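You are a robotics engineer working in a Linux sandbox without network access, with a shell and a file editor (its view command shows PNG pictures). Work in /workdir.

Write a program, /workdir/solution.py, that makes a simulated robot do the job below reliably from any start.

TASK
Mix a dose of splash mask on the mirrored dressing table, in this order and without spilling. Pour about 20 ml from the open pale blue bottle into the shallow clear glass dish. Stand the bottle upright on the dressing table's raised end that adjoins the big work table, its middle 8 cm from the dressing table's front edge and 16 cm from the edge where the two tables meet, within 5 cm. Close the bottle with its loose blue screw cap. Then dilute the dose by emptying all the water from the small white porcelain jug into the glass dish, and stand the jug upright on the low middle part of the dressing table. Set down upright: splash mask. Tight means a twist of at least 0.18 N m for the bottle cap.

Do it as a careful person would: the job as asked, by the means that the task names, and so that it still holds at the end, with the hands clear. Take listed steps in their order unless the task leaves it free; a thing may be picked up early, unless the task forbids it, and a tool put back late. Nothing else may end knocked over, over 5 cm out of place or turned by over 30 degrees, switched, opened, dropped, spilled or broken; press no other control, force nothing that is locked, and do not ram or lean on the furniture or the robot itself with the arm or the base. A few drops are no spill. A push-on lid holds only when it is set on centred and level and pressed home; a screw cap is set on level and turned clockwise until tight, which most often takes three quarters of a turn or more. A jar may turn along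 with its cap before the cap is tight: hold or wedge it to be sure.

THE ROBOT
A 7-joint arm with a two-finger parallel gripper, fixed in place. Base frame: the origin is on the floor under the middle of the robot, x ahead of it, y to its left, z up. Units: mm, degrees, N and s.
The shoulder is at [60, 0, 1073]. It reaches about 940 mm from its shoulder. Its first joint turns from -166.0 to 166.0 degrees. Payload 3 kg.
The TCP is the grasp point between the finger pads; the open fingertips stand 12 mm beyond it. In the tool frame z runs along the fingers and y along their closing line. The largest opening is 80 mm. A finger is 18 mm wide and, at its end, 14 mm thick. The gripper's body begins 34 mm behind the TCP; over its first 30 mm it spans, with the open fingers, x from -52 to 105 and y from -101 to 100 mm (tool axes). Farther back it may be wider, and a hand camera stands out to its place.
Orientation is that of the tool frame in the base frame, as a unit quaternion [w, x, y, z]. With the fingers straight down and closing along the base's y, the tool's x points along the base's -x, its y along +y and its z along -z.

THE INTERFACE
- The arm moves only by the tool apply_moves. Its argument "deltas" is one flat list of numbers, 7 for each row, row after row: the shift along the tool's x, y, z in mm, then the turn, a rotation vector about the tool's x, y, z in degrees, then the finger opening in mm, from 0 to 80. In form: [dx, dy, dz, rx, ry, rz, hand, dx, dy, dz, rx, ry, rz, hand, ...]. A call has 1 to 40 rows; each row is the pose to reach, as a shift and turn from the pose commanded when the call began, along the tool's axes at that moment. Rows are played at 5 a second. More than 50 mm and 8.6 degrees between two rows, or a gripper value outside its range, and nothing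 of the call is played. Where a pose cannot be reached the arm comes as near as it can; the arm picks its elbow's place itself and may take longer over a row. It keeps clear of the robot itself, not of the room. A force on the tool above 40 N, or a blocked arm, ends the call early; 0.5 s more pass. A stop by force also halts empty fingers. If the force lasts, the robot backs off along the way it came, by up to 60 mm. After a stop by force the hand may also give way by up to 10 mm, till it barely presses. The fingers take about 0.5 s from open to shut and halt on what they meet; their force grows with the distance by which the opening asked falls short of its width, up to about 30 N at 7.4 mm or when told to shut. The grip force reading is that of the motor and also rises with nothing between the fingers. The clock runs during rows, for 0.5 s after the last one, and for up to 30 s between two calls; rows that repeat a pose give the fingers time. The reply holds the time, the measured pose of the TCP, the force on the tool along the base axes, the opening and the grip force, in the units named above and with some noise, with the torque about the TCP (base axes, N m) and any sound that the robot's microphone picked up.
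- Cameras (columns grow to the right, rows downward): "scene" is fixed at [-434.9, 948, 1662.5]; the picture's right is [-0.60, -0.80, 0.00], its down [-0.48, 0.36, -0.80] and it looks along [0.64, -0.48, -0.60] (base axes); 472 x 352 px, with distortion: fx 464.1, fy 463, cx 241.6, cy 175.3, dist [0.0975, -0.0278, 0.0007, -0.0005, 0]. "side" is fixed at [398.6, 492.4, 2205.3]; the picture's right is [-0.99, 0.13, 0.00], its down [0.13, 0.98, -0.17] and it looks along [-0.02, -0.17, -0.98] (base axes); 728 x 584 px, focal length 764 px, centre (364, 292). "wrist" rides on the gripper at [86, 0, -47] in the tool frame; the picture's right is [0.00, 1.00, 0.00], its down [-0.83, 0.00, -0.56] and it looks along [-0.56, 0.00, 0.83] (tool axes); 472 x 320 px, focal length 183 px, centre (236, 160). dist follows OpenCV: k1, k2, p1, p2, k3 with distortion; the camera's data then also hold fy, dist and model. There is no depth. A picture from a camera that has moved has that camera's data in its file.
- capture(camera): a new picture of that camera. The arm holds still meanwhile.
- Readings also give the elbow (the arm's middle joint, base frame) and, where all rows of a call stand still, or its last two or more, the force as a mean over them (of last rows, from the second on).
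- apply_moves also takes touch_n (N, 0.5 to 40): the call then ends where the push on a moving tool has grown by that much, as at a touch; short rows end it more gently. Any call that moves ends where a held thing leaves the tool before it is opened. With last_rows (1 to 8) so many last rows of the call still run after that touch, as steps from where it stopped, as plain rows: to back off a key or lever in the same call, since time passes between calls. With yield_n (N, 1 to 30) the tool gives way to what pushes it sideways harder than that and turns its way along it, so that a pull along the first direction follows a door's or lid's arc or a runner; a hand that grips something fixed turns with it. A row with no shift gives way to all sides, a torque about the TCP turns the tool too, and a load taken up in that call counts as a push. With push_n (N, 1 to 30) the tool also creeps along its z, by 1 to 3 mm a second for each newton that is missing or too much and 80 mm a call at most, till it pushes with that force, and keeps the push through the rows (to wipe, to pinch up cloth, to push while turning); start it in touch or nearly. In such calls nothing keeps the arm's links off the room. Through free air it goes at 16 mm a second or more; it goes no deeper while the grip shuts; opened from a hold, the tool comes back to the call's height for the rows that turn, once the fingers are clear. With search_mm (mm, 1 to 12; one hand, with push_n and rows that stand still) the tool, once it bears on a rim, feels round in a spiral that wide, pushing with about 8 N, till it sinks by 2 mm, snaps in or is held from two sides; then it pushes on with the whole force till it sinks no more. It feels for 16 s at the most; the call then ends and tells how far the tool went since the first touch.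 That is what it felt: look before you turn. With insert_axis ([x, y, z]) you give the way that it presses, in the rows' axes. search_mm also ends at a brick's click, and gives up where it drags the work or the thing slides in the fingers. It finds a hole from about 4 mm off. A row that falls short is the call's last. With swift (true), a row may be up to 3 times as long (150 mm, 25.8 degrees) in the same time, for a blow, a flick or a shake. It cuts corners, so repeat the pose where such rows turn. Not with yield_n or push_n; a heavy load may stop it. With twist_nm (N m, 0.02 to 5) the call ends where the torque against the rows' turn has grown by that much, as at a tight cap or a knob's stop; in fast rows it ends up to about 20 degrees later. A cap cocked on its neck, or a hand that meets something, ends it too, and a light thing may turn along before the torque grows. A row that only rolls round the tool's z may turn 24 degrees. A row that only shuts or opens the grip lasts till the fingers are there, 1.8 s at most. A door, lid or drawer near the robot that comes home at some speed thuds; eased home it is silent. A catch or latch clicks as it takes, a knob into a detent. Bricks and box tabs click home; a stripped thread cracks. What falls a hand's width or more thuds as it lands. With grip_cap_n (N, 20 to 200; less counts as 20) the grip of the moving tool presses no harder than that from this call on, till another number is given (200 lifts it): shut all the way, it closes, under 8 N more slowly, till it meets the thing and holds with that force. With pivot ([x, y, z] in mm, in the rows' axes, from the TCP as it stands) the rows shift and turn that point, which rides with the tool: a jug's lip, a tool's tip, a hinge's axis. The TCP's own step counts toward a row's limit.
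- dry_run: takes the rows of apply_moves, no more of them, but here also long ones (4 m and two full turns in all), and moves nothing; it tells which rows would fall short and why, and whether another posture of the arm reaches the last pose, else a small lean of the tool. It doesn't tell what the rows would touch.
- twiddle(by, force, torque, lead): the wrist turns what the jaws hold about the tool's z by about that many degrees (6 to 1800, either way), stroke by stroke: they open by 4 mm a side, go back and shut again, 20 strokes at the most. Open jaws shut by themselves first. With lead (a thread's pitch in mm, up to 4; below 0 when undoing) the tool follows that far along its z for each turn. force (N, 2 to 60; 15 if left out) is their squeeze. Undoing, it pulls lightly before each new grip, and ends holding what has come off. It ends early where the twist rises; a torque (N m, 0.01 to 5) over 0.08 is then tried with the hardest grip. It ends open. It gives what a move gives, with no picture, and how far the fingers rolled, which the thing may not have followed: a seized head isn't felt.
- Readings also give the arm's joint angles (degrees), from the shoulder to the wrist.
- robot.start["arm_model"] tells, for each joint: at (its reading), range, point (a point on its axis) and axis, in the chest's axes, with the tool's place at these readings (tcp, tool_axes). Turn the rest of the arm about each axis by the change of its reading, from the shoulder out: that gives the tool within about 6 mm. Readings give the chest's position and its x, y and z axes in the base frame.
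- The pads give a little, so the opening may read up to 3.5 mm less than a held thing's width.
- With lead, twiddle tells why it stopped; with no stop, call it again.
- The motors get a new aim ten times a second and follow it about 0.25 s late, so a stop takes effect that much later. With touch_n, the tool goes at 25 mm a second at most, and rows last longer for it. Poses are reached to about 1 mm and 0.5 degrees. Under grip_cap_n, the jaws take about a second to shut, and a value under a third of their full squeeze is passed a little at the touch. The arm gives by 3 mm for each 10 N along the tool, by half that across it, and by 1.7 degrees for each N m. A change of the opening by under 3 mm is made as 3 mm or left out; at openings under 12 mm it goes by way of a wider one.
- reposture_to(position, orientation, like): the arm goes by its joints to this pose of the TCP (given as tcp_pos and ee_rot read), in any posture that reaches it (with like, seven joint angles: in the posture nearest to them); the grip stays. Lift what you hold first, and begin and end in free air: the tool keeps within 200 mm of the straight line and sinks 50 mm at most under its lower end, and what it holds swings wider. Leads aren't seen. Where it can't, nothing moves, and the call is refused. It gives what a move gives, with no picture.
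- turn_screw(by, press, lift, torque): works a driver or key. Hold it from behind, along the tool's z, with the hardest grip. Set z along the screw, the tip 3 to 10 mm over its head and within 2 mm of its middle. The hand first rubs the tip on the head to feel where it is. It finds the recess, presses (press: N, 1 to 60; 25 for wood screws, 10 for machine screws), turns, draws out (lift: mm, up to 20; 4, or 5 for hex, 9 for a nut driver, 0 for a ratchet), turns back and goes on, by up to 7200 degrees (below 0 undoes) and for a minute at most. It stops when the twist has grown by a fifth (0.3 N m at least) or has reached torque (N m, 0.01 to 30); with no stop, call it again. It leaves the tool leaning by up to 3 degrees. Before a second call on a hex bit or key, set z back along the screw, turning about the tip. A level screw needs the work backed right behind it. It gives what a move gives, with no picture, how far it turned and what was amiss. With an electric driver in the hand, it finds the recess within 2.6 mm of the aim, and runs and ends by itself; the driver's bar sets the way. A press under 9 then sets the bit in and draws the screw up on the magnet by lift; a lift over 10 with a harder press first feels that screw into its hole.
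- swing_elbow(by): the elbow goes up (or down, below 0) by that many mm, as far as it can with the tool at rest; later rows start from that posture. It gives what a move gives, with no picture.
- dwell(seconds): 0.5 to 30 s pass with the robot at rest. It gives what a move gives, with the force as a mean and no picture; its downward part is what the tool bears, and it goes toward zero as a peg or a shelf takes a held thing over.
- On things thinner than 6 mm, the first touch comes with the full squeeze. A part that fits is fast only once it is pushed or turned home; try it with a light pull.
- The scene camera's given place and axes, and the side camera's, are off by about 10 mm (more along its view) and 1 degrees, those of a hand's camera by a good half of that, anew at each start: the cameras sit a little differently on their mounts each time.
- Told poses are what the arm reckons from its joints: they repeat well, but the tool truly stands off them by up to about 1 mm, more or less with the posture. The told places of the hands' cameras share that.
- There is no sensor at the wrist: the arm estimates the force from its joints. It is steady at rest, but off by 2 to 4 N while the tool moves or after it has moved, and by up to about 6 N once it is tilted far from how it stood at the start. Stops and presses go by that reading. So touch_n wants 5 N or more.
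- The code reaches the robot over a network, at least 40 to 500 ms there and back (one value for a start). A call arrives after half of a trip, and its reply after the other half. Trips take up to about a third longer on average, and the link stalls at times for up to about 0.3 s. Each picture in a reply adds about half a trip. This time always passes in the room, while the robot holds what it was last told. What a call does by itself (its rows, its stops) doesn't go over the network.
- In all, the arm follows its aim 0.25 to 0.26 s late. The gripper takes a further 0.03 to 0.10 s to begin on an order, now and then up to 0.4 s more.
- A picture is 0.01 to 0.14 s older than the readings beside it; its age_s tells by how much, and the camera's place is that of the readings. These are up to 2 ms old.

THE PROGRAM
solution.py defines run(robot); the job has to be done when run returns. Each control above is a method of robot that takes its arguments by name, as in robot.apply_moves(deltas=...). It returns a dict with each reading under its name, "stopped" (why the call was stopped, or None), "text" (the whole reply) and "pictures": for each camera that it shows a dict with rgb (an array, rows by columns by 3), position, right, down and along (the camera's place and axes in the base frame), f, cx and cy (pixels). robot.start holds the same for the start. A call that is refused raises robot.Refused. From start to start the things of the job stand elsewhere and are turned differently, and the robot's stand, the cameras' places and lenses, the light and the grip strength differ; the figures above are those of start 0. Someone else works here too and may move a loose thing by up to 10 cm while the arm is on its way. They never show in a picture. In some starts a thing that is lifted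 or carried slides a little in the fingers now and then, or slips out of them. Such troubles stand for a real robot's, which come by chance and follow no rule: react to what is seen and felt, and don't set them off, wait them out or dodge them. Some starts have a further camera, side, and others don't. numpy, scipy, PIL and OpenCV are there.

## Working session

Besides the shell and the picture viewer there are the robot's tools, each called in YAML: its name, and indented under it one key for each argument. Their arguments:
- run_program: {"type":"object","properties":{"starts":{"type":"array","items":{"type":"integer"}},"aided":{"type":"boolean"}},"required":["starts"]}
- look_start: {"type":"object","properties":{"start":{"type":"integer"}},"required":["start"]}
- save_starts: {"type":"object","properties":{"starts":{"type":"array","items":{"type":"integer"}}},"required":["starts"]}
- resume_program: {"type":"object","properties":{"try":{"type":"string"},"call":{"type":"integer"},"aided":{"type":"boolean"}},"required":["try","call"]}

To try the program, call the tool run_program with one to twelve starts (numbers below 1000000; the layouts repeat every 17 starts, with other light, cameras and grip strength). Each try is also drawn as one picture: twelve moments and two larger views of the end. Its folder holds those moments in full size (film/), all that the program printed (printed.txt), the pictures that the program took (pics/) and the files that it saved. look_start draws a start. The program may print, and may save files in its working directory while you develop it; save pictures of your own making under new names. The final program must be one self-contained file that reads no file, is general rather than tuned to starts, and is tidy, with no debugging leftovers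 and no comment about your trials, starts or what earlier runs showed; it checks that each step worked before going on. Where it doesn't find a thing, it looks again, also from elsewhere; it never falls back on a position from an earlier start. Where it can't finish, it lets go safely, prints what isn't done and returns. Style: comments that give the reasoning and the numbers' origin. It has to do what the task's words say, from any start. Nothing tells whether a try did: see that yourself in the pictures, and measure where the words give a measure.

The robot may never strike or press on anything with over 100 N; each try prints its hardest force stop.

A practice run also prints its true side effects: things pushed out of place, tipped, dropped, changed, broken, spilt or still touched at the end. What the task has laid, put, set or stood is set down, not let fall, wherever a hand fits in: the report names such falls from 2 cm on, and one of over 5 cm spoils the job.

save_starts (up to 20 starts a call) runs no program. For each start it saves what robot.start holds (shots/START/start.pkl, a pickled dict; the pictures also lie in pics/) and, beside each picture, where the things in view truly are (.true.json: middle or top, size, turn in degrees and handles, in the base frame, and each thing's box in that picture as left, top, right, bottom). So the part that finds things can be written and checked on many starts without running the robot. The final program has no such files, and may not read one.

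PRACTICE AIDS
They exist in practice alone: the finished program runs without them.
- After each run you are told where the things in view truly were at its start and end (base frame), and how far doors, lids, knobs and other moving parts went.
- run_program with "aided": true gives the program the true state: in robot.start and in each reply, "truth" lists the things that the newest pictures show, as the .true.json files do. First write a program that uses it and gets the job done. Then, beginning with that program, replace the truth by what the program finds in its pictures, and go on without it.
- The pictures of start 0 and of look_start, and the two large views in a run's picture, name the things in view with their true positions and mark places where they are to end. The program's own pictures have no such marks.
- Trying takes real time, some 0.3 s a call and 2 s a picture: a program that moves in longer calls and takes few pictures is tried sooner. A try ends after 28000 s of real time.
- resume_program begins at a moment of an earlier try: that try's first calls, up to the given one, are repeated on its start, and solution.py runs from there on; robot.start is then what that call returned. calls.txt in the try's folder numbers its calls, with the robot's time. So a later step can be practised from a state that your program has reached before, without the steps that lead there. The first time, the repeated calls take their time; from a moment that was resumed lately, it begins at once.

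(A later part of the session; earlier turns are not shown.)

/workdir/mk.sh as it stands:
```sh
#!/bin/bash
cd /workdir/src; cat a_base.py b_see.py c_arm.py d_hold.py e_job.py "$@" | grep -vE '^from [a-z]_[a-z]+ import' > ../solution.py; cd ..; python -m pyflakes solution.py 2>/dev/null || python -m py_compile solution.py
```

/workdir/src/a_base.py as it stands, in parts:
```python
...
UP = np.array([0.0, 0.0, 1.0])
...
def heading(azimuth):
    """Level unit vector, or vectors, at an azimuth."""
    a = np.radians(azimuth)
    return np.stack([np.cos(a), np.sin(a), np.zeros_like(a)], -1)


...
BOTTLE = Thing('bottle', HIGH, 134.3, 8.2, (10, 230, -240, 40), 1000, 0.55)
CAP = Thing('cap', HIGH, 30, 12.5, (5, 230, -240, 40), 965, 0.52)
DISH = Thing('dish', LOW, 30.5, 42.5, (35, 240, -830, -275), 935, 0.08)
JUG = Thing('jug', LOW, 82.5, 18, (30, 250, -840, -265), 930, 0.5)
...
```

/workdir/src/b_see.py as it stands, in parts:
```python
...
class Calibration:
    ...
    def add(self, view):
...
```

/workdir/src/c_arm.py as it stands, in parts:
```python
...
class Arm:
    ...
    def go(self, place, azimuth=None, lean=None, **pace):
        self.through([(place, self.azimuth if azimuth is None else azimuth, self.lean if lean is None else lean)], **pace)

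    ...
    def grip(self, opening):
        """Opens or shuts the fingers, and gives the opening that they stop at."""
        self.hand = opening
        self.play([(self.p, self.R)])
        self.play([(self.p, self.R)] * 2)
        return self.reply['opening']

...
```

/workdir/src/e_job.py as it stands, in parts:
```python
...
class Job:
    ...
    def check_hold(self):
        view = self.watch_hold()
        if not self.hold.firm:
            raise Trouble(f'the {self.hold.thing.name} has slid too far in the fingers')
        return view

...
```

```bash
cd /workdir; cat e9.py; for d in runs/01[0-6]_start4 runs/019_start4 runs/02[2-6]_start4; do echo "== $d"; head -c 1500 $d/printed.txt; done
```

```text
def run(robot):
    a=Arm.__new__(Arm); a.robot=robot; a.log=[]; a.hand=80; a.last=robot.dwell(seconds=0.5); a.sync()
    K=Kin(robot.start)
    def down(az): return rv([0,0,az])@np.diag([-1.,1,-1])
    def st(tag):
        r=a.cap(); t=truth(r); b,c=t['splash mask bottle'],t['bottle cap']; print(tag,b['centre'],b['yaw'],c['centre'],c['yaw'],'rel',(c['yaw']-b['yaw'])%360,b['tilt']); return c['centre']
    def b2(r): return f"{r['tcp_pos']} F{r['force']} T{r['ft_torque']} q7 {r['joint angles'][6]} {str(r['stopped'])[:40]}"
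    def press(F):
        r=a.rows([(a.p,a.R)]*2)
        for k in range(10):
            f=r['force'][2]
            if f>F-0.7: break
            r=a.rows([(a.p-[0,0,min(8,0.5*(F-f))],a.R)]*3)
        print('pressed',b2(r))
    c=[650,260]
    a.go(a.p+[0,0,180],hand=50)
    p=np.array([650,260,1030.]); R=down(100); q,e=K.ik(p,R,[20,20,0,110,0,50,-80])
    a.rec(robot.reposture_to(position=list(p),orientation=Rquat(R),like=list(q))); a.p,a.R=p,R
    a.go([c[0],c[1],940]); a.rows([(a.p,a.R)],hand=0); st('held')
    a.go([c[0],c[1],944])
    r=a.rec(robot.turn_screw(by=40,press=50,lift=0,torque=1.0)); print(r['text']); a.sync(); st('ts')
    a.rows([(a.p,a.R)],hand=50)
    a.go(a.p+[0,0,60]); st('end')
    pickle.dump(a.log,open('log.pkl','wb'))
== runs/010_start4
0 tz 0.089 0.092 fz 0.5 [0.01, 0.15, -0.03, 0.23, -0.04, 0.01, 0.05, 0.22, 0.17, -0.02, 0.01, 0.13, 0.03, 0.23, 0.07, -0.02, 0.18, 0.15, 0.15, 0.08]
[736.1, 235.9, 1000.6] F[0.3, -0.2, 1.3] Tz0.08 q7 16.6 None
[736.3, 237.7, 935.7] F[-1.4, -0.6, 16.1] Tz0.11 q7 -174.5 None
held [736.0, 238.0, 867.0] 156.0 [737.0, 238.0, 932.0] 172.0 rel 16.0 0
16 tz 0.13 0.096 fz 16.0 [0.19, 0.21, 0.27, 0.02, 0.18, 0.15, 0.03, 0.37, 0.15, 0.17, 0.09, 0.07, 0.12, 0.09, 0.23, 0.06, 0.08, 0.15, -0.06, 0.17]
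[737.2, 237.4, 935.3] F[1.8, 0.2, 15.5] Tz0.17 q7 17.4 None
after [737.0, 238.0, 867.0] -42.0 [736.0, 238.0, 932.0] -27.0 rel 15.0 0
short 4.7 [58.7, 53.9, -56.8, 81.5, 46.1, 69.1, 17.6]
short 9.4 [58.8, 49.8, -58.2, 79.0, 42.4, 74.4, 19.6]
short 9.7 [55.2, 46.5, -51.8, 78.8, 36.8, 72.6, -28.9]
short 9.2 [39.3, 37.4, -26.8, 80.0, 17.4, 67.2, -168.4]
short 8.6 [40.1, 41.7, -27.2, 83.3, 20.6, 60.6, -170.1]
[735.5, 238.3, 928.1] F[-4.1, -1.0, 24.0] Tz0.26 q7 -169.9 None
held [737.0, 238.0, 867.0] -42.0 [738.0, 239.0, 932.0] -27.0 rel 15.0 1
23 tz 0.243 0.106 fz 23.2 [0.12, 0.36, 0.26, 0.06, 0.31, 0.32, 0.41, 0.33, 0.14, 0.14, 0.3, 0.21, 0.31, 0.22, 0.04, 0.44, 0.28, 0.26, 0.18, 0.17]
[736.7, 237.7, 927.9] F[1.9, 0.6, 23.0] Tz0.17 q7 20.0 None
after [735.0, 239.0, 867.0] 119.0 [735.0, 239.0, 932.0] 133.0 rel 14.0 0
short 6.8 [55.2, 50.5, -50.0, 82.2, 40.4, 65.9, 20.1]
short 12.9 [55.5, 46.3, -51.5, 79.7, 36.6, 71.7, 22.3]
short 13.0 [50.5, 42.6, -43.1, 79.9, 29.6, 69.6, -25.7]
short 13.7 [35.3, 3== runs/011_start4
[(0.05, 'row 2:', 0.05), (0.1, 'row 3:', 0.12), (0.14, 'row 6:', 0.17), (0.18, 'row 4:', 0.16), (0.22, 'row 4:', 0.22), (0.26, '-', -0.09), (0.3, 'row 6:', 0.22)]
[736.1, 236.9, 937.5] F[-1.5, -1.0, 15.2] Tz-0.04 q7 -172.6 None
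held [736.0, 237.0, 867.0] 156.0 [736.0, 237.0, 932.0] 172.0 rel 16.0 0
[(0.05, 'row 2:', 0.21), (0.1, 'row 4:', 0.23), (0.14, 'row 11', 0.27), (0.18, '-', 0.09), (0.22, 'row 3:', 0.14), (0.26, '-', 0.15), (0.3, '-', 0.2)]
[744.1, 236.7, 936.5] F[-0.5, -1.7, 15.2] Tz0.2 q7 -90.9 None
after [744.0, 236.0, 867.0] 74.0 [744.0, 236.0, 932.0] 88.0 rel 14.0 0
short 4.9 [48.5, 41.4, -40.7, 79.7, 27.3, 67.2, -88.9]
[745.7, 236.7, 938.1] F[-1.5, -1.2, 21.7] Tz0.16 q7 -169.6 None
held [745.0, 237.0, 867.0] 74.0 [746.0, 237.0, 932.0] 88.0 rel 14.0 0
[(0.05, 'row 3:', 0.03), (0.1, 'row 2:', 0.19), (0.14, 'row 10', 0.27), (0.18, 'row 3:', 0.07), (0.22, 'row 12', 0.24), (0.26, '-', 0.11), (0.3, '-', 0.13)]
[759.1, 240.5, 928.9] F[0.9, 0.0, 22.8] Tz0.13 q7 -93.0 None
after [759.0, 241.0, 867.0] 7.0 [759.0, 241.0, 932.0] 20.0 rel 13.0 0
short 8.9 [42.3, 41.6, -32.6, 76.2, 22.2, 65.8, -91.0]
[760.4, 241.2, 929.6] F[-3.7, -1.5, 30.3] Tz0.4 q7 -166.6 None
held [760.0, 241.0, 867.0] 87.0 [760.0, 241.0, 932.0] 100.0 rel 13.0 0
[(0.05, 'row 2:', 0.02), (0.1, 'row 2:', 0.24), (0.14, 'row 3:', 0.38), (0.18, 'row 12', 0.12), (0.22, 'row 7:', 0.22), (0.26, 'row 9:', 0.27), (0.3, 'row 11', 0.21)]
[781.1, 245.8, 929.2] F[-0.4, 0.8, 6.3] Tz0.21 q7 -109.9 stopped in row 11: the tor== runs/012_start4
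free tz,lag,fz,z [ 1.26000e-01 -8.20000e-02  2.88000e-01  9.38672e+02] [0.103 0.128 0.445 0.115] 938.5 lag [-0.05 -0.08 -0.   -0.07 -0.13  0.06  0.06  0.1 ]
held [736.0, 237.0, 867.0] 156.0 [736.0, 237.0, 932.0] 172.0 rel 16.0 0
grip17 tz,lag,fz,z [ 9.20000e-02 -1.50000e-02  1.37320e+01  9.38088e+02] [0.071 0.126 0.479 0.148] 938.0 lag [-0.05  0.03 -0.   -0.07 -0.13  0.06 -0.05 -0.05]
after [737.0, 237.0, 867.0] 98.0 [737.0, 237.0, 932.0] 113.0 rel 15.0 0
tip20 tz,lag,fz,z [2.15000e-01 3.00000e-03 1.99880e+01 9.59344e+02] [0.075 0.109 0.778 0.07 ] 959.4 lag [-0.05  0.03 -0.11 -0.03  0.12  0.06  0.1  -0.05]
after [736.0, 241.0, 867.0] 58.0 [736.0, 241.0, 932.0] 72.0 rel 14.0 0
tip33 tz,lag,fz,z [2.86000e-01 1.78000e-01 2.92400e+01 9.59144e+02] [0.089 0.091 0.522 0.075] 958.9 lag [0.09 0.06 0.11 0.08 0.38 0.06 0.1  0.1 ]
after [738.0, 244.0, 867.0] 27.0 [738.0, 244.0, 932.0] 35.0 rel 8.0 0
end [737.0, 244.0, 867.0] 26.0 [737.0, 244.0, 932.0] 35.0 rel 9.0 0
== runs/013_start4
axial [(944.6, 4.6), (944.6, 8.0), (944.6, 11.8), (944.6, 15.2), (944.5, 18.3), (944.7, 22.8), (944.6, 25.4), (944.3, 28.6)]
[738.1, 236.9, 944.3] [-2.2, -0.2, 28.3]
x [735.0, 237.0, 867.0] 156.0 [735.0, 237.0, 932.0] 172.0 rel 16.0 0
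3 [[1.03, -1.02, -0.02], [1.6, -1.3, -0.16], [1.11, -0.62, -0.26], [1.51, -0.92, -0.02]]
-1.5 [[-0.77, 5.95, 0.27], [3.06, 5.78, -1.7], [-0.53, 6.15, 0.12], [3.4, 5.75, -1.69]]
short 3.7 [52.6, 39.7, -16.5, 114.5, -104.9, 61.0, -22.8]
-3.0 [[-1.08, 8.65, 0.55], [3.53, 8.7, -1.88], [-0.52, 9.22, 0.7], [4.4, 8.27, -1.87]]
end [650.0, 260.0, 867.0] 156.0 [650.0, 260.0, 932.0] 172.0 rel 16.0 0
== runs/014_start4
held [650.0, 260.0, 867.0] 156.0 [650.0, 260.0, 932.0] 172.0 rel 16.0 0
pressed [651.2, 260.5, 940.4] F[-3.3, -0.9, 19.9] T[-0.1, 0.35, 0.15] q7 -75.6 None
[652.3, 260.9, 940.4] F[1.4, -1.6, 19.1] T[-0.05, 0.3, 0.21] q7 -56.6 None
20 [653.0, 260.0, 867.0] 138.0 [652.0, 261.0, 932.0] 152.0 rel 14.0 0
pressed [652.6, 261.0, 939.2] F[0.2, -1.1, 25.6] T[0.0, 0.48, 0.25] q7 -56.6 None
[652.5, 261.1, 937.0] F[0.3, 0.4, 20.9] T[0.0, 0.37, 0.52] q7 -38.1 None
25 [652.0, 261.0, 867.0] 126.0 [652.0, 261.0, 932.0] 139.0 rel 13.0 0
pressed [652.6, 261.5, 936.4] F[0.2, -0.5, 28.6] T[-0.02, 0.42, 0.48] q7 -37.8 None
[652.5, 261.4, 933.8] F[0.7, -1.4, 23.6] T[-0.22, 0.28, 0.33] q7 -19.2 None
29 [652.0, 261.0, 867.0] 110.0 [652.0, 261.0, 932.0] 122.0 rel 12.0 0
pressed [653.1, 261.8, 929.7] F[-1.7, -0.5, 32.8] T[-0.19, 0.24, 0.17] q7 -19.2 None
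[653.7, 261.3, 929.6] F[0.2, 0.7, 31.0] T[-0.23, 0.44, 0.31] q7 -0.7 None
33 [653.0, 261.0, 867.0] 94.0 [653.0, 261.0, 932.0] 102.0 rel 8.0 0
pressed [653.9, 261.7, 929.6] F[-1.4, -0.9, 36.9] T[-0.39, 0.46, 0.11] q7 -0.2 None
[654.2, 261.0, 929.5] F[0.3, -2.8, 36.4] T[-0.28, 0.35, 0.21] q7 18.4 None
36 [653.0, 261.0, 867.0] 77.0 [653.0, 261.0, 932.0] 82.0 rel 5.0 0
pressed [654.3, 261.1, 929.5] F[-0.6, -2.4, 38.0] T[-0.2, 0.35, 0.1] q7 18.6 None
STOP stopped in row 5: the force on the tool passed its limit at 40 N (the readings are from after the stop); the commanded pose is now the measured one
[655.9, 260.6, 929.7] F[0.2, -0.1, 4.8] T[0.11, 0.31, 0.== runs/015_start4
held [650.0, 260.0, 867.0] 156.0 [650.0, 260.0, 932.0] 172.0 rel 16.0 0
clock: 242.2
tcp_pos: [639.7, 259.7, 941.7]
ee_rot: [0.043, -0.652, 0.756, -0.041]
force: [1.5, 0.3, -0.7]
mean force: [0.33, 0.12, 3.42]
ft_torque: [0.1, 0.37, 0.11]
opening: 25.0
grasp_force: 21.3
joint angles: [20.5, 20.8, 4.4, 112.2, -7.0, 41.2, -52.0]
elbow: [235.1, 72.0, 1339.2]
chest position: [-0.0, 0.1, 1073.1]
chest axes: [[1.0, 0.0, 0.0], [0.0, 1.0, 0.0], [0.0, 0.0, 1.0]]
stops so far: 1, the hardest at 40 N
turned: 0.0
stopped: the bit has found no recess
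ts [648.0, 258.0, 869.0] 138.0 [641.0, 259.0, 934.0] 154.0 rel 16.0 7
end [656.0, 257.0, 867.0] 138.0 [656.0, 257.0, 932.0] 154.0 rel 16.0 0
== runs/016_start4
above ([629.0, -320.0, 795.0], -108.0, 0)
near ([629.0, -320.0, 795.0], -108.0, 0)
6.5 [627.3, -325.1, 830.2] F[0.7, 0.0, 1.8] o36.5 q[-6, 40, -26, 102, 24, 43, 63] None
held ([629.0, -320.0, 795.0], -108.0, 0)
moved ([638.0, -245.0, 805.0], -70.0, 0)
12.2 [639.6, -249.9, 830.3] F[0.5, 1.0, 0.8] o36.5 q[-6, 35, -18, 108, 17, 39, 36] None
left ([637.0, -245.0, 795.0], -70.0, 0)
side above ([637.0, -245.0, 795.0], -70.0, 0)
20.1 [614.0, -177.1, 825.2] F[1.7, -0.1, -0.5] o59.4 q[13, 37, -15, 123, -101, 64, -18] None
side ([637.0, -245.0, 795.0], -70.0, 0)
22.0 [637.5, -243.0, 810.5] F[0.7, -0.3, 0.6] o59.4 q[8, 43, -18, 116, -106, 59, -18] None
around ([637.0, -245.0, 795.0], -70.0, 0)
23.5 [637.5, -242.8, 811.9] F[2.0, 0.0, 3.1] o27.5 q[8, 43, -18, 116, -106, 59, -18] None
grip ([639.0, -245.0, 795.0], -70.0, 0)
25.9 [636.8, -242.5, 866.2] F[1.2, -0.4, -1.8] o27.5 q[9, 35, -19, 120, -106, 58, -22] None
lifted ([638.0, -244.0, 849.0], -70.0, 0)
32.0 [617.6, 132.2, 866.2] F[2.2, -0.8, -0.6] o27.5 q[33, 39, 0, 109, -73, 87, -31] None
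over ([618.0, 131.0, 848.0], -70.0, 0)
50 ([611.0, 152.0, 842.0], -70.0, 50)
short 3.3 [7.7, 24.7, 11.0, 120.1, -43.2, 43.5, -58.3]
short 5.6 [4.4, 24.6, 12.7, 120.8, -38.4, 40.7, -63.0]
60 41.7 [616.3, 135.7, 852.7] F[0.9, -11.9, 7.2] o27.5 q[4, 25, 13, 121, -38, 41, -63] None
60 ([612.0, 148.0, 841.0], -70.0, 57)
short 7.8 [0.7, 24.7, 14.8, 121.6, -33.2, 37.8, -68.2]
short 10.3 [-3.2, 25.2, 17.4, 121.8, -27.7, 36.2, -74.1]
short 11.9 [-7.2, 26.0, 20== runs/019_start4
80 [  80.3 -660.4  787.3] [1.7, -0.2, 1.5] [0.16, 0.29, 0.27] stopped in row 8: the force on
-70 [ -69.5 -659.8  755. ] [1.8, -0.2, 0.3] [-0.03, 0.21, 0.38] None
[ 0.6  2.5 -0.3] [-0.6   0.14 -0.2 ]
    [ 0.1 -0.6 -0.6] [-0.31  0.36 -0.11]
    [ 0.3 -0.4  0.4] [-0.31  0.36 -0.11]
    [0.3 0.4 0.6] [-0.31  0.36 -0.2 ]
[ 0.9  1.3 -0.4] [-0.15  0.31  0.2 ]
    [-0.2  0.5 -0.4] [-0.15  0.31 -0.05]
    [-0.1  0.3  0.5] [-0.15  0.31 -0.05]
    [ 0.  -0.1  0.1] [-0.15  0.31 -0.05]
[ 0.4  2.1 -0.4] [ 0.14  0.33 -0.13]
    [ 0.5 -0.1 -0.2] [ 0.25  0.21 -0.36]
    [-0.2  0.   0.5] [ 0.25  0.21 -0.36]
    [ 0.  -0.1 -1. ] [ 0.25  0.21 -0.36]
clock: 41.5
tcp_pos: [680.0, -180.1, 999.0]
ee_rot: [-0.002, 0.084, 0.996, -0.002]
force: [0.2, 1.0, 0.2]
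ft_torque: [0.07, 0.21, 0.12]
opening: 60.1
grasp_force: 0.1
joint angles: [123.6, -28.4, -133.2, 100.4, -23.5, 61.7, 8.1]
elbow: [221.0, -132.9, 1324.0]
joints allow a turn about the tool's z of: [120.0, -240.0]
chest position: [-0.0, 0.1, 1073.1]
chest axes: [[1.0, 0.0, 0.0], [0.0, 1.0, 0.0], [0.0, 0.0, 1.0]]
== runs/022_start4
0 19 18.9 [  0.16    0.196  -0.029   0.712 962.842 -64.      0.      0.      0.147   0.227] rel [-64. -64. -64. -64. -64. -64. -64. -64.] turned 0.0 [0. 0. 0.]
18 19 19.1 [  0.223   0.379  -0.167  17.979 958.971 -66.792  54.458   0.      0.098  -0.174] rel [-64. -67. -67. -66. -67. -67. -67. -67.] turned 88.0 [2. 0. 0.]
28 19 19.1 [  0.242   0.517  -0.35   28.304 958.975 -72.875  53.542   0.     -0.003  -0.507] rel [-67. -71. -73. -73. -73. -73. -73. -73.] turned 87.0 [3. 0. 0.]
37.5 19 19.1 [  0.28    0.146  -0.238  37.192 958.8   -76.917  49.708   0.     -0.277  -0.708] rel [-73. -75. -76. -77. -77. -78. -77. -77.] turned 81.0 [4. 2. 0.]
0 19 18.9 [  0.1     0.667  -0.196   0.6   962.713 -78.      0.      0.      0.135   0.301] rel [-78. -78. -78. -78. -78. -78. -78. -78.] turned 0.0 [0. 0. 0.]
37.5 21.5 21.0 [  0.374   0.096  -0.742  37.233 958.796 -77.708  47.042   0.     -0.174  -0.589] rel [-78. -77. -78. -78. -77. -78. -78. -78.] turned 77.0 [4. 2. 0.]
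37.5 15 15.1 [  0.251  -0.492  -0.95   37.392 959.042 -77.875  54.833   0.     -0.071  -0.529] rel [-78. -78. -78. -78. -78. -78. -78. -78.] turned 89.0 [4. 0. 0.]
== runs/023_start4
0 1 [  0.092  -0.041   0.529   0.1     0.933 816.433]
0 -1 [  0.083  -0.203   0.579  -0.121   0.679 816.104]
stop stopped in row 1: the force on the tool passed its limit at 
solution.py:898: RuntimeWarning: Mean of empty slice.
  print(F, sign, D[6:].mean(0).round(3))
numpy/_core/_methods.py:136: RuntimeWarning: invalid value encountered in divide
  ret = um.true_divide(
30 1 [nan nan nan nan nan nan]
stop stopped in row 1: the force on the tool passed its limit at 
30 -1 [nan nan nan nan nan nan]
stop stopped in row 1: the force on the tool passed its limit at 
15 1 [  0.121   0.116   0.825  -2.181  14.306 812.2  ]
15 -1 [  0.008  -0.175  -3.171   1.879  13.371 812.342]
0 1 [  0.165   0.025   0.538   0.196   0.983 816.171]
0 -1 [  0.112  -0.056   0.087  -0.238   0.617 816.192]
== runs/024_start4
80 [[ -0.1    0.4    0.     0.    -0.3   -1.5   -5.4   -8.4  -11.2  -14.1  -16.9  -19.5  -22.5 ]
 [  0.03  -0.04  -0.13  -0.03   0.1    0.11   0.33   0.5    0.62   0.8    0.96   1.1    1.22]
 [  0.43   0.43   0.43   0.43   0.43   0.51   0.76   1.08   1.24   1.49   1.81   1.97   2.13]]
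100 [[  1.1    1.2    1.1    1.1    0.4   -1.8   -4.6   -7.3   -9.5  -11.8  -14.4  -16.9  -19.6  -22.  ]
 [  0.16   0.21  -0.01   0.11   0.18   0.07  -0.06  -0.18  -0.27  -0.4   -0.51  -0.63  -0.81  -0.95]
 [  0.3    0.3    0.3    0.3    0.3    0.14  -0.34  -0.51  -0.67  -0.99  -1.24  -1.49  -1.81  -1.97]]
80 [[ -0.9   -0.8   -1.1   -1.    -1.1   -3.4   -6.1   -8.8  -11.3  -14.   -16.7  -19.3  -22.1 ]
 [  0.18   0.12   0.1    0.08   0.02   0.13   0.3    0.44   0.58   0.72   0.87   1.     1.16]
 [  0.18   0.18   0.18   0.18   0.18   0.34   0.67   0.92   1.08   1.24   1.56   1.81   1.97]]
100 [[ -0.3   -0.3   -0.4   -0.3   -1.5   -4.9   -7.6  -10.1  -12.6  -12.2  -15.2  -17.2  -20.   -22.8 ]
 [  0.13   0.13   0.17   0.09  -0.04  -0.2   -0.32  -0.45  -0.46  -0.43  -0.59  -0.66  -0.76  -1.01]
 [  0.23   0.23   0.3    0.23   0.14  -0.18  -0.51  -0.67  -1.08  -1.08  -1.4   -1.72  -1.89  -2.13]]
== runs/025_start4
0 1 [  0.107   0.006   0.46   -0.22    0.98  950.46 ] 0.0 0
0 -1 [  0.133   0.02    0.425  -0.015   0.62  950.36 ] 0.0 0
0 1 [  0.126  -0.022   0.6    -0.02    0.715 950.535] 0.0 0
0 -1 [  0.135  -0.008   0.67   -0.23    0.785 950.225] 0.0 0
36 1 [  0.126   0.158  -3.205  -3.075  34.065 946.495] -7.0 2
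36 -1 [ -0.003  -0.091  -0.83    0.725  33.61  946.235] 5.0 0
36 1 [  0.149   0.182  -1.325  -1.51   34.075 946.185] -4.0 1
36 -1 [  0.077  -0.127   1.215   1.89   33.625 946.33 ] 8.0 1
36 1 [  0.198   0.139  -2.785  -3.58   35.2   946.365] -6.0 2
36 -1 [  0.154  -0.142   0.505   0.67   34.    946.305] 7.0 1
36 1 [  0.174   0.153  -0.115  -2.055  34.42  946.27 ] -5.0 1
36 -1 [  0.085  -0.138   1.485   1.67   33.88  946.3  ] 20.0 1
0 1 [  0.102   0.013   0.43   -0.125   0.605 950.575] 0.0 0
0 -1 [  0.112   0.07    0.635   0.195   0.89  950.28 ] 0.0 0
0 1 [  0.098  -0.015   0.445   0.185   0.495 950.39 ] 0.0 0
0 -1 [  0.103   0.021   0.235   0.01    0.605 950.245] 0.0 0
== runs/026_start4
None -77.0
26 [ 0.12  0.17  0.55 -0.02 25.04  0.  ] half diff [ 0.092  0.256  0.13  -0.264  0.053 -3.059] sd [0.1  0.12 1.   0.51 0.56 0.22] -77.0
[[0.13 0.06 0.05 0.04 0.06 0.05 0.04 0.05]
 [0.51 0.36 0.26 0.26 0.26 0.26 0.26 0.26]]
0 [ 0.13  0.18  0.72 -0.07  0.79  0.  ] half diff [-0.014  0.001  0.006  0.019  0.025  0.   ] sd [0.1  0.13 0.43 0.48 0.47 0.  ] -77.0
[[0.05 0.12 0.1  0.11 0.12 0.11 0.11 0.11]
 [0.16 0.   0.   0.   0.   0.   0.   0.  ]]
13 [ 0.14  0.19  0.51 -0.14 13.05  0.02] half diff [ 0.031  0.144 -0.041 -0.097  0.095 -3.339] sd [0.1  0.13 0.66 0.61 0.62 0.47] -76.0
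[[0.29 0.24 0.23 0.22 0.22 0.26 0.23 0.24]
 [0.36 0.26 0.26 0.26 0.26 0.26 0.26 0.26]]
```

```bash
cd /workdir; cp -r src src_v3; python an.py '03[3-5]*' touched | grep touched | awk '{print $4}' | sort -n | tr '\n' ' '
cat > src/x_fault.py <<'EOF'
# development: wrong beliefs stand for moved things, opened fingers for slips
RNG = None
def _shifted(place, thing, mm):
    x0, x1, y0, y1 = thing.region
    for _ in range(200):
        p = place + mm * heading(RNG.uniform(0, 360))
        if x0 + 25 < p[0] < x1 - 25 and y0 + 15 < p[1] < y1 - 15: return p
    return place
_survey, _locate, _lift = Job.survey, Job.locate, Job.lift
DONE = set()
def survey(self):
    global RNG
    RNG = np.random.default_rng(int(SPY.start['pictures']['wrist']['rgb'].sum()))
    _survey(self)
    for t in (BOTTLE, DISH, JUG): self.places[t.name] = _shifted(self.places[t.name], t, 100)
def locate(self, thing):
    if thing is CAP and 'cap0' not in DONE:
        DONE.add('cap0'); self.places['cap'] = _shifted(self.places['cap'], thing, 100)
    v = _locate(self, thing)
    if thing.name not in DONE or (thing.name == 'dish' and 'cap' in DONE and 'dish2' not in DONE):
        if thing.name in DONE: DONE.add('dish2')
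        DONE.add(thing.name); old = self.places[thing.name]
        self.places[thing.name] = _shifted(old, thing, RNG.uniform(25, 100)); print('moved', thing.name, (old - self.places[thing.name]).round(), SPY.n)
    return v
def lift(self, height):
    name = self.hold.thing.name
    if name != 'bottle' and 'slip' + name not in DONE:
        DONE.add('slip' + name); arm = self.arm; print('slip', name, SPY.n)
        arm.go(arm.p + 8 * UP, mm=8); arm.grip(60); arm.go(arm.p + 30 * UP); arm.grip(0)
        return self.check_hold()
    _lift(self, height)
Job.survey, Job.locate, Job.lift = survey, locate, lift
EOF
./mk.sh z_dev.py x_fault.py
```

```text
-28.30 -21.60 -20.70 -20.30 -1.40 -1.20 -0.90 -0.70 -0.50 -0.50 -0.40 -0.40 -0.40 -0.40 -0.40 -0.20 -0.10 -0.10 -0.00 0.00 0.10 0.10 0.10 0.10 0.20 0.20 0.20 0.20 0.20 0.20 0.30 0.30 0.30 0.40 0.40 0.40 0.50 0.50 0.60 0.60 0.60 0.60 0.70 0.70 0.77 0.80 0.80 0.90 0.90 0.90 0.90 0.90 1.00 1.00 1.00 1.10 1.10 1.10 1.13 1.40 1.60 1.76 2.14 2.22 3.18 5.60 5.60 5.60 
```

run_program:
  starts: [1,2,3,5]
  aided: true

```text
start 1: the program ran to its end; ended at 338 s after 191 calls; force stops 0; side effects: none; picture: runs/036_start1/film.png
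truly, at the start (base frame, mm): splash mask bottle middle [379.0, 663.0, 867.0], turned -135.0 degrees; crystal dish middle [367.0, 544.0, 770.0], turned -62.0 degrees; dressing table book end top [247.0, 672.0, 800.0], turned -135.0 degrees; small porcelain jug middle [650.0, 233.0, 795.0], turned -114.0 degrees; dressing table top top [629.0, 446.0, 754.0], turned -135.0 degrees
truly, at the end (base frame, mm): splash mask bottle middle [273.0, 641.0, 867.0], turned -150.0 degrees; crystal dish middle [367.0, 544.0, 770.0], turned -62.0 degrees; dressing table book end top [247.0, 672.0, 800.0], turned -135.0 degrees; small porcelain jug middle [650.0, 233.0, 795.0], turned -114.0 degrees; dressing table top top [629.0, 446.0, 754.0], turned -135.0 degrees; jar lid middle [159.0, 852.0, 839.0], turned -45.0 degrees; clay mask jar middle [159.0, 852.0, 821.0], turned -45.0 degrees; bottle cap middle [205.0, 700.0, 815.0], turned -135.0 degrees; bamboo stirrer middle [57.0, 778.0, 803.0], turned 48.0 degrees; jar lid middle [352.0, 731.0, 829.0], turned -45.0 degrees; mask brush middle [10.0, 809.0, 804.0], turned 41.0 degrees; small glass jar middle [352.0, 731.0, 816.0], turned -45.0 degrees; book cover middle [423.0, 832.0, 886.0], turned to -0.0 degrees (shut 0.0, open 175.0); black hardback book middle [422.0, 832.0, 878.0], turned -135.0 degrees; green hardback book middle [412.0, 841.0, 852.0], turned -135.0 degrees; sealed sea kelp mask sachet middle [233.0, 997.0, 804.0]
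truly, parts that move: dressing table top right drawer slides from 0 (shut) to 273 (open) mm: 0 at the start, 0 to 0 on the way, 0 at the end; dressing table wide drawer slides from 0 (shut) to 257 (open) mm: 0 at the start, 0 to 0 on the way, 0 at the end; floss case lid turns from 0 (shut) to 115 (open) degrees: -0 at the start, -0 to -0 on the way, -0 at the end; book cover turns from 0 (shut) to 175 (open) degrees: -0 at the start, -0 to -0 on the way, -0 at the end; dressing table top left drawer slides from 0 (shut) to 273 (open) mm: 0 at the start, 0 to 0 on the way, 0 at the end; jewelry box top drawer slides from 0 (shut) to 95 (open) mm: 0 at the start, 0 to 0 on the way, 0 at the end; jewelry box second drawer slides from 0 (shut) to 95 (open) mm: 0 at the start, 0 to 0 on the way, 0 at the end
moved dish [-5. 36.  0.] 38
moved bottle [-33. -58.   0.] 56
trouble with pouring the dose: the bottle is no longer where it was
poured 18 ml
trouble with putting the cap on: the arm did not get through: a pose is out of reach
trouble with putting the cap on: the arm did not get through: a pose is out of reach
trouble with freeing the hand: the arm did not get through: a pose is out of reach
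trouble with freeing the hand: the arm did not get through: a pose is out of reach
trouble with freeing the hand: the arm did not get through: a pose is out of reach
trouble with putting the cap on: the arm did not get through: a pose is out of reach
trouble with freeing the hand: the arm did not get through: a pose is out of reach
trouble with freeing the hand: the arm did not get through: a pose is out of reach
trouble with freeing the hand: the arm did not get through: a pose is out of reach
trouble with putting the cap on: the arm did not get through: a pose is out of reach
trouble with freeing the hand: the arm did not get through: a pose is out of reach
trouble with freeing the hand: the arm did not get through: a pose is out of reach
trouble with freeing the hand: the arm did not get through: a pose is out of reach
not done: putting the cap on, screwing it tight, emptying the jug, standing the jug, the last check

start 2: the program ran to its end; ended at 735 s after 511 calls; force stops 1, the hardest at 40 N; side effects: none; picture: runs/036_start2/film.png
truly, at the start (base frame, mm): splash mask bottle middle [286.0, 683.0, 867.0], turned -105.0 degrees; crystal dish middle [318.0, 530.0, 770.0], turned -135.0 degrees; dressing table book end top [177.0, 672.0, 800.0], turned -135.0 degrees; small porcelain jug middle [623.0, 188.0, 795.0], turned 161.0 degrees; dressing table top top [559.0, 446.0, 754.0], turned -135.0 degrees; bottle cap middle [134.0, 700.0, 815.0], turned -135.0 degrees; jar lid middle [281.0, 731.0, 829.0], turned -45.0 degrees
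truly, at the end (base frame, mm): splash mask bottle middle [201.0, 643.0, 867.0], turned 38.0 degrees; crystal dish middle [318.0, 530.0, 770.0], turned -135.0 degrees; dressing table book end top [177.0, 672.0, 800.0], turned -135.0 degrees; small porcelain jug middle [547.0, 287.0, 795.0], turned -33.0 degrees; dressing table top top [559.0, 446.0, 754.0], turned -135.0 degrees; bottle cap middle [201.0, 643.0, 932.0], turned -35.0 degrees; jar lid middle [281.0, 731.0, 829.0], turned -45.0 degrees; small glass jar middle [281.0, 731.0, 816.0], turned -45.0 degrees; book cover middle [352.0, 832.0, 886.0], turned to -0.0 degrees (shut 0.0, open 175.0); black hardback book middle [351.0, 832.0, 878.0], turned -135.0 degrees; green hardback book middle [341.0, 841.0, 852.0], turned -135.0 degrees; jar lid middle [88.0, 852.0, 839.0], turned -45.0 degrees; gold bead bracelet middle [450.0, 694.0, 839.0], turned -95.0 degrees; beige paperback book middle [341.0, 842.0, 825.0], turned -135.0 degrees; clay mask jar middle [88.0, 852.0, 821.0], turned -45.0 degrees; white paperback book middle [335.0, 840.0, 809.0], turned -134.0 degrees
truly, parts that move: dressing table top right drawer slides from 0 (shut) to 273 (open) mm: 0 at the start, 0 to 0 on the way, 0 at the end; dressing table wide drawer slides from 0 (shut) to 257 (open) mm: 0 at the start, 0 to 0 on the way, 0 at the end; floss case lid turns from 0 (shut) to 115 (open) degrees: -0 at the start, -0 to -0 on the way, -0 at the end; book cover turns from 0 (shut) to 175 (open) degrees: -0 at the start, -0 to -0 on the way, -0 at the end; dressing table top left drawer slides from 0 (shut) to 273 (open) mm: 0 at the start, 0 to 0 on the way, 0 at the end; jewelry box top drawer slides from 0 (shut) to 95 (open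) mm: 0 at the start, 0 to 0 on the way, 0 at the end; jewelry box second drawer slides from 0 (shut) to 95 (open) mm: 0 at the start, 0 to 0 on the way, 0 at the end; dressing table second right drawer slides from 0 (shut) to 273 (open) mm: 0 at the start, 0 to 0 on the way, 0 at the end
moved dish [-78. -14.   0.] 42
moved bottle [ -8. -53.   0.] 56
trouble with pouring the dose: the bottle is no longer where it was
poured 20 ml
moved cap [-61. -67.   0.] 174
trouble with putting the cap on: the cap is no longer where it was
slip cap 206
trouble with putting the cap on: the cap has slipped out
moved dish [-23.  66.   0.] 334
moved jug [-14.  30.   0.] 348
trouble with emptying the jug: the jug is no longer where it was
slip jug 390
trouble with emptying the jug: the jug has slipped out
done

start 3: the program ran to its end; ended at 991 s after 601 calls; force stops 1, the hardest at 40 N; side effects: none; picture: runs/036_start3/film.png
truly, at the start (base frame, mm): splash mask bottle middle [385.0, 591.0, 867.0], turned 107.0 degrees; crystal dish middle [402.0, 466.0, 770.0], turned 38.0 degrees; dressing table book end top [247.0, 601.0, 800.0], turned -135.0 degrees; small porcelain jug middle [728.0, 123.0, 795.0], turned 52.0 degrees; dressing table top top [629.0, 375.0, 754.0], turned -135.0 degrees; bottle cap middle [205.0, 629.0, 815.0], turned -135.0 degrees
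truly, at the end (base frame, mm): splash mask bottle middle [274.0, 532.0, 867.0], turned -114.0 degrees; crystal dish middle [402.0, 466.0, 770.0], turned 38.0 degrees; dressing table book end top [247.0, 601.0, 800.0], turned -135.0 degrees; small porcelain jug middle [617.0, 223.0, 795.0], turned -35.0 degrees; dressing table top top [629.0, 375.0, 754.0], turned -135.0 degrees; bottle cap middle [274.0, 532.0, 932.0], turned 27.0 degrees; jar lid middle [352.0, 660.0, 829.0], turned -45.0 degrees; small glass jar middle [352.0, 660.0, 816.0], turned -45.0 degrees; book cover middle [423.0, 762.0, 886.0], turned to -0.0 degrees (shut 0.0, open 175.0); black hardback book middle [422.0, 761.0, 878.0], turned -135.0 degrees; gold bead bracelet middle [520.0, 624.0, 839.0], turned -95.0 degrees; green hardback book middle [412.0, 770.0, 852.0], turned -135.0 degrees; jar lid middle [159.0, 781.0, 839.0], turned -45.0 degrees; jar lid middle [487.0, 502.0, 774.0], turned -45.0 degrees; gold beaded ring middle [550.0, 567.0, 837.0], turned -135.0 degrees; beige paperback book middle [412.0, 772.0, 825.0], turned -135.0 degrees
truly, parts that move: dressing table top right drawer slides from 0 (shut) to 273 (open) mm: 0 at the start, 0 to 0 on the way, 0 at the end; floss case lid turns from 0 (shut) to 115 (open) degrees: -0 at the start, -0 to -0 on the way, -0 at the end; book cover turns from 0 (shut) to 175 (open) degrees: -0 at the start, -0 to -0 on the way, -0 at the end; dressing table top left drawer slides from 0 (shut) to 273 (open) mm: 0 at the start, 0 to 0 on the way, 0 at the end; jewelry box top drawer slides from 0 (shut) to 95 (open) mm: 0 at the start, 0 to 0 on the way, 0 at the end; dressing table wide drawer slides from 0 (shut) to 257 (open) mm: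 0 at the start, 0 to 0 on the way, 0 at the end; jewelry box second drawer slides from 0 (shut) to 95 (open) mm: 0 at the start, 0 to 0 on the way, 0 at the end; dressing table second right drawer slides from 0 (shut) to 273 (open) mm: 0 at the start, 0 to 0 on the way, 0 at the end
moved dish [-58.  62.   0.] 42
moved bottle [ 75. -26.   0.] 58
trouble with pouring the dose: the bottle is no longer where it was
poured 20 ml
moved cap [-25.  68.   0.] 180
slip cap 246
trouble with putting the cap on: the cap has slipped out
trouble with putting the cap on: the cap has slid too far in the fingers
moved dish [-83. -24.   0.] 397
moved jug [-72.  -7.   0.] 413
trouble with emptying the jug: the jug is no longer where it was
slip jug 457
trouble with emptying the jug: the jug has slipped out
done

start 5: the program ran to its end; ended at 300 s after 175 calls; force stops 0; side effects: none; picture: runs/036_start5/film.png
truly, at the start (base frame, mm): splash mask bottle middle [348.0, 716.0, 867.0], turned 55.0 degrees; crystal dish middle [353.0, 566.0, 770.0], turned -135.0 degrees; dressing table book end top [212.0, 707.0, 800.0], turned -135.0 degrees; small porcelain jug middle [685.0, 223.0, 795.0], turned 134.0 degrees; dressing table top top [594.0, 481.0, 754.0], turned -135.0 degrees
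truly, at the end (base frame, mm): splash mask bottle middle [238.0, 677.0, 867.0], turned 38.0 degrees; crystal dish middle [353.0, 566.0, 770.0], turned -135.0 degrees; dressing table book end top [212.0, 707.0, 800.0], turned -135.0 degrees; small porcelain jug middle [685.0, 223.0, 795.0], turned 134.0 degrees; dressing table top top [594.0, 481.0, 754.0], turned -135.0 degrees; jar lid middle [316.0, 766.0, 829.0], turned -45.0 degrees; book cover middle [387.0, 868.0, 886.0], turned to -0.0 degrees (shut 0.0, open 175.0); black hardback book middle [386.0, 867.0, 878.0], turned -135.0 degrees; small glass jar middle [316.0, 766.0, 816.0], turned -45.0 degrees; bottle cap middle [170.0, 735.0, 815.0], turned -135.0 degrees; green hardback book middle [376.0, 877.0, 852.0], turned -135.0 degrees; beige paperback book middle [376.0, 878.0, 825.0], turned -135.0 degrees; jar lid middle [124.0, 887.0, 839.0], turned -45.0 degrees; white paperback book middle [371.0, 876.0, 809.0], turned -134.0 degrees; clay mask jar middle [124.0, 887.0, 821.0], turned -45.0 degrees; gold bead bracelet middle [485.0, 730.0, 839.0], turned -95.0 degrees
truly, parts that move: dressing table top right drawer slides from 0 (shut) to 273 (open) mm: 0 at the start, 0 to 0 on the way, 0 at the end; dressing table wide drawer slides from 0 (shut) to 257 (open) mm: 0 at the start, 0 to 0 on the way, 0 at the end; floss case lid turns from 0 (shut) to 115 (open) degrees: -0 at the start, -0 to -0 on the way, -0 at the end; book cover turns from 0 (shut) to 175 (open) degrees: -0 at the start, -0 to -0 on the way, -0 at the end; dressing table top left drawer slides from 0 (shut) to 273 (open) mm: 0 at the start, 0 to 0 on the way, 0 at the end; jewelry box top drawer slides from 0 (shut) to 95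 (open) mm: 0 at the start, 0 to 0 on the way, 0 at the end; jewelry box second drawer slides from 0 (shut) to 95 (open) mm: 0 at the start, 0 to 0 on the way, 0 at the end
moved dish [-76.  29.   0.] 38
moved bottle [ 36. -20.   0.] 56
trouble with pouring the dose: the bottle is no longer where it was
poured 19 ml
trouble with putting the cap on: the arm did not get through: a pose is out of reach
trouble with putting the cap on: the arm did not get through: a pose is out of reach
trouble with putting the cap on: the arm did not get through: a pose is out of reach
trouble with putting the cap on: the arm did not get through: a pose is out of reach
not done: putting the cap on, screwing it tight, emptying the jug, standing the jug, the last check
```

```bash
cd /workdir; python an.py '036_start[15]' close fine last trouble stop coarse | cut -c1-260 | grep -v 'freeing' | head -70; python an.py '036_start3' close fine last trouble hold take | sed -n '20,200p' | grep -E 'cap|trouble' | cut -c1-200
```

```text
== runs/036_start1
24 52s coarse bottle [ 173. -221.] err [ 2.7 -0.4] score 0.74
24 52s coarse cap [ 75. -71.] err [1.4 0.2] score 0.76
24 52s coarse dish [  77. -297.] err [-0.6 -0.9] score 0.13
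24 52s coarse jug [  54. -719.] err [ 1.8 -0.9] score 0.69
31 68s close dish [  75.9 -295.8] err [-1.7  0.3] score 0.15
38 80s close dish [  77.  -295.8] err [-0.6  0.3] score 0.17
38 80s fine dish [  77.  -295.8] err [-0.6  0.3] score 0.17
47 96s close bottle [ 170. -220.] err [-0.3  0.6] score 0.81
56 113s close bottle [ 170. -219.] err [-0.3  1.6] score 0.80
56 113s fine bottle [ 169.9 -219.3] err [-0.4  1.2] score 0.80
58 120s last bottle [ 217.  -181.4] err [46.7 39.2] score 0.28
58 120s trouble the bottle is no longer where it was
68 137s close dish [  77.  -294.8] err [-0.6  1.3] score 0.15
75 147s close dish [  77.  -295.8] err [-0.6  0.3] score 0.15
75 147s fine dish [  77.  -295.8] err [-0.6  0.3] score 0.15
82 158s close bottle [ 170. -220.] err [-0.3  0.6] score 0.81
89 167s close bottle [ 170. -220.] err [-0.3  0.6] score 0.78
89 167s fine bottle [ 170.1 -220. ] err [-0.2  0.6] score 0.78
91 172s last bottle [ 172.1 -222. ] err [ 1.8 -1.4] score 0.87
93 174s last bottle [ 172.1 -221. ] err [ 1.8 -0.4] score 0.86
107 196s last dish [  78.  -296.8] err [ 0.4 -0.7] score 0.10
160 299s close bottle [  80. -160.] err [0.1 1.1] score 0.80
160 299s fine bottle [  79.8 -160. ] err [-0.  1.] score 0.80
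161 STOP None ['out of reach, approached as far as the arm can: row 6 (row 6: the arm is stretched; short by 19.0 mm and 1.0 degrees)'] [81.1, 63.7, -0.7, 25.5, 0.5, 90.6, 75.3]
161 302s trouble the arm did not get through: a pose is out of reach
162 STOP None ['out of reach, approached as far as the arm can: row 2 (row 2: the arm is stretched; short by 29.0 mm and 0.0 degrees)'] [81.6, 66.7, -1.7, 24.2, 1.5, 89.2, 75.0]
162 304s trouble the arm did not get through: a pose is out of reach
165 STOP None ['out of reach, approached as far as the arm can: row 2 (row 2: the arm is stretched; short by 16.0 mm and 0.0 degrees)'] [81.7, 64.2, -1.7, 26.5, 1.5, 89.2, 75.0]
165 307s trouble the arm did not get through: a pose is out of reach
168 STOP None ['out of reach, approached as far as the arm can: row 1 (row 1: the arm is stretched; short by 6.0 mm and 0.0 degrees)'] [81.7, 63.7, -1.7, 26.7, 1.4, 89.6, 75.0]
168 311s trouble the arm did not get through: a pose is out of reach
171 STOP None ['out of reach, approached as far as the arm can: row 1 (row 1: the arm is stretched; short by 6.0 mm and 0.0 degrees)'] [81.7, 64.1, -1.7, 25.1, 1.4, 90.8, 75.1]
171 314s trouble the arm did not get through: a pose is out of reach
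172 STOP None ['out of reach, approached as far as the arm can: row 2 (row 2: the arm is stretched; short by 19.0 mm and 0.0 degrees)'] [81.6, 64.4, -0.2, 30.0, 0.1, 85.5, 75.6]
172 316s trouble the arm did not get through: a pose is out of reach
175 STOP None ['out of reach, approached as far as the arm can: row 2 (row 2: the arm is stretched; short by 13.0 mm and 0.0 degrees)'] [81.5, 67.0, -0.1, 23.3, 0.0, 89.5, 75.6]
175 319s trouble the arm did not get through: a pose is out of reach
178 STOP None ['out of reach, approached as far as the arm can: row 2 (row 2: the arm is stretched; short by 13.0 mm and 0.0 degrees)'] [81.5, 65.0, -0.1, 25.3, 0.0, 89.7, 75.6]
178 323s trouble the arm did not get through: a pose is out of reach
181 STOP None ['out of reach, approached as far as the arm can: row 2 (row 2: the arm is stretched; short by 13.0 mm and 0.0 degrees)'] [81.7, 66.1, -0.6, 21.5, 0.5, 92.1, 75.6]
181 326s trouble the arm did not get through: a pose is out of reach
182 STOP None ['out of reach, approached as far as the arm can: row 2 (row 2: the arm is stretched; short by 18.0 mm and 0.0 degrees)'] [81.8, 67.0, -0.5, 25.0, 0.4, 87.7, 75.7]
182 328s trouble the arm did not get through: a pose is out of reach
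185 STOP None ['out of reach, approached as far as the arm can: row 1 (row 1: the arm is stretched; short by 8.0 mm and 0.0 degrees)'] [81.7, 65.5, -0.3, 27.0, 0.2, 87.5, 75.6]
185 331s trouble the arm did not get through: a pose is out of reach
188 STOP None ['out of reach, approached as far as the arm can: row 1 (row 1: the arm is stretched; short by 8.0 mm and 0.0 degrees)'] [81.7, 64.6, -0.3, 27.3, 0.2, 87.9, 75.6]
188 334s trouble the arm did not get through: a pose is out of reach
191 STOP None ['out of reach, approached as far as the arm can: row 1 (row 1: the arm is stretched; short by 6.0 mm and 0.0 degrees)'] [81.7, 63.8, -0.3, 28.0, 0.2, 88.0, 75.6]
191 338s trouble the arm did not get through: a pose is out of reach
== runs/036_start5
24 48s coarse bottle [ 187. -211.] err [0.8 0.2] score 0.76
24 48s coarse cap [ 75. -71.] err [0.9 0.6] score 0.77
24 48s coarse dish [  83. -322.] err [-0.4 -1.5] score 0.12
24 48s coarse jug [  76. -792.] err [1.4 0.3] score 0.64
31 64s close dish [  83.  -321.9] err [-0.4 -1.3] score 0.20
38 75s close dish [  83.  -321.9] err [-0.4 -1.3] score 0.12
38 75s fine dish [  83.  -321.9] err [-0.4 -1.3] score 0.12
47 90s close bottle [ 189. -210.] err [2.8 1.2] score 0.64
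56 105s close bottle [ 187. -211.] err [0.8 0.2] score 0.79
56 105s fine bottle [ 186.8 -211.4] err [ 0.7 -0.2] score 0.79
58 113s last bottle [ 160. -189.] err [-26.1  22.2] score 0.39
58 113s trouble the bottle is no longer where it was
68 128s close dish [  83.  -321.7] err [-0.4 -1.2] score 0.14
75 137s close dish [  83.  -320.7] err [-0.4 -0.2] score 0.11
75 137s fine dish [  83.  -320.7] err [-0.4 -0.2] score 0.11
84 150s close bottle [ 187. -211.] err [0.9 0.2] score 0.83
93 162s close bottle [ 187. -211.] err [0.9 0.2] score 0.81
93 162s fine bottle [ 187.2 -211.2] err [ 1. -0.] score 0.81
95 167s last bottle [ 185.2 -211.2] err [-1. -0.] score 0.87
171 310s close cap [ 73.2 -71.3] err [-0.1 -0. ] score 0.87
180 324s close cap [ 73.  -71.3] err [-0.3 -0. ] score 0.82
180 324s fine cap [ 73.8 -70.4] err [0.6 0.8] score 0.82
230 407s close cap [ 73. -71.] err [-0.3  0.2] score 0.88
237 416s close cap [ 73. -71.] err [-0.3  0.2] score 0.81
237 416s fine cap [ 73.4 -70.7] err [0.1 0.6] score 0.81
241 423s last cap [ 72.4 -70.7] err [-0.9  0.6] score 0.86
245 430s take cap 24.70
253 438s trouble the cap has slipped out
263 452s close cap [ 74.  -70.7] err [0.7 0.6] score 0.81
263 452s fine cap [ 73.9 -71. ] err [0.6 0.3] score 0.81
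267 459s last cap [ 71.9 -71. ] err [-1.4  0.3] score 0.88
273 469s take cap 24.70
276 471s hold cap true-belief [-0.6 -0.2 -0.3] tilt 0 belief 0.2 open 24.7 [0. 0.] [0.74 0.74] 0.71
278 475s hold cap true-belief [-1.   0.2 -1.2] tilt 1 belief 0.2 open 24.2 [17.  0.] [0.32 0.75] 0.71
278 475s trouble the cap has slid too far in the fingers
280 477s hold cap true-belief [-0.9  0.2 -1.2] tilt 1 belief 0.2 open 24.2 [17.  0.] [0.76 0.76] 0.71
292 498s close cap [ 73.  -70.9] err [-0.3  0.4] score 0.81
292 498s fine cap [ 73.9 -70.6] err [0.7 0.7] score 0.81
296 505s last cap [ 72.9 -71.6] err [-0.3 -0.3] score 0.88
301 514s take cap 24.80
304 516s hold cap true-belief [-1.1 -0.2  0.2] tilt 0 belief 0.2 open 24.8 [0. 0.] [0.74 0.74] 0.72
306 520s hold cap true-belief [-0.4  0.6 -0.2] tilt 0 belief 0.2 open 24.8 [0. 0.] [0.71 0.71] 0.72
318 539s hold cap true-belief [-1.1  0.6  0.5] tilt 0 belief 0.1 open 24.8 [0. 0.] [0.71 0.71] 0.72
417 682s trouble the jug is no longer where it was
464 754s trouble the jug has slipped out
```

```bash
cd /workdir; python an.py '03[3-5]*' touched hold trouble | grep -B4 -A2 -E 'touched -2' | cut -c1-200; python an.py '03[3-5]*' touched | grep -B3 -E 'touched (-2|5)' | grep -E '==|touched (-2|5)'
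```

```text
131 244s hold cap true-belief [ 0.4 -0.6 -0. ] tilt 0 belief 0.3 open 24.8 [0. 0.] [0.42 0.42] 0.41
133 248s hold cap true-belief [  0.6  -0.1 -21.6] tilt 0 belief 0.3 open 24.8 [21.5  0. ] [0.41 0.56] 0.41
133 248s trouble the cap has slid too far in the fingers
135 250s hold cap true-belief [  0.6  -0.1 -21.7] tilt 0 belief 0.3 open 24.8 [21.5  0. ] [0.56 0.56] 0.41
137 260s touched -21.60
160 293s hold cap true-belief [-0.2  0.1 -0.1] tilt 0 belief 0.4 open 24.8 [0. 0.] [0.38 0.38] 0.39
162 296s hold cap true-belief [ -0.2   0.4 -28. ] tilt 0 belief 0.2 open 24.8 [28.  0.] [0.36 0.57] 0.39
162 296s trouble the cap has slid too far in the fingers
164 298s hold cap true-belief [ -0.6  -0.2 -28.3] tilt 0 belief 0.2 open 24.8 [28.  0.] [0.57 0.57] 0.39
166 309s touched -28.30
187 338s hold cap true-belief [-0.3  0.1 -0. ] tilt 1 belief 0.3 open 24.8 [0. 0.] [0.41 0.41] 0.43
189 342s hold cap true-belief [ -0.1  -0.4 -19.8] tilt 1 belief 0.3 open 24.8 [20.  0.] [0.40 0.57] 0.43
189 342s trouble the cap has slid too far in the fingers
191 344s hold cap true-belief [ -0.1  -0.3 -20. ] tilt 1 belief 0.3 open 24.8 [20.  0.] [0.57 0.57] 0.43
193 354s touched -20.30
216 386s hold cap true-belief [-0.3 -0.4 -0.4] tilt 1 belief 0.4 open 24.8 [0. 0.] [0.41 0.41] 0.42
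218 390s hold cap true-belief [ -0.1   0.5 -21. ] tilt 0 belief 0.5 open 24.8 [20.5  0. ] [0.40 0.57] 0.42
218 390s trouble the cap has slid too far in the fingers
220 392s hold cap true-belief [ -0.2   0.6 -21.1] tilt 0 belief 0.5 open 24.8 [20.5  0. ] [0.57 0.57] 0.42
222 402s touched -20.70
== runs/034_start39
48 94s hold bottle true-belief [ 0.   0.3 -0.1] tilt 0 belief 0.1 open 41.6 [0. 0.] [0.69 0.69] 0.70
== runs/034_start16
137 260s touched -21.60
166 309s touched -28.30
193 354s touched -20.30
222 402s touched -20.70
== runs/034_start45
268 475s touched 5.60
271 479s touched 5.60
274 483s touched 5.60/workdir/an.py:37: RuntimeWarning: invalid value encountered in arccos
  s+=f"{h['thing']} true-belief {R.T@(tc-p)-c} tilt {t['tilt']} belief {np.degrees(np.arccos((R@A)[2,2])):.1f} open {o} "+' '.join(fmt(x) for x in a[5:])
```

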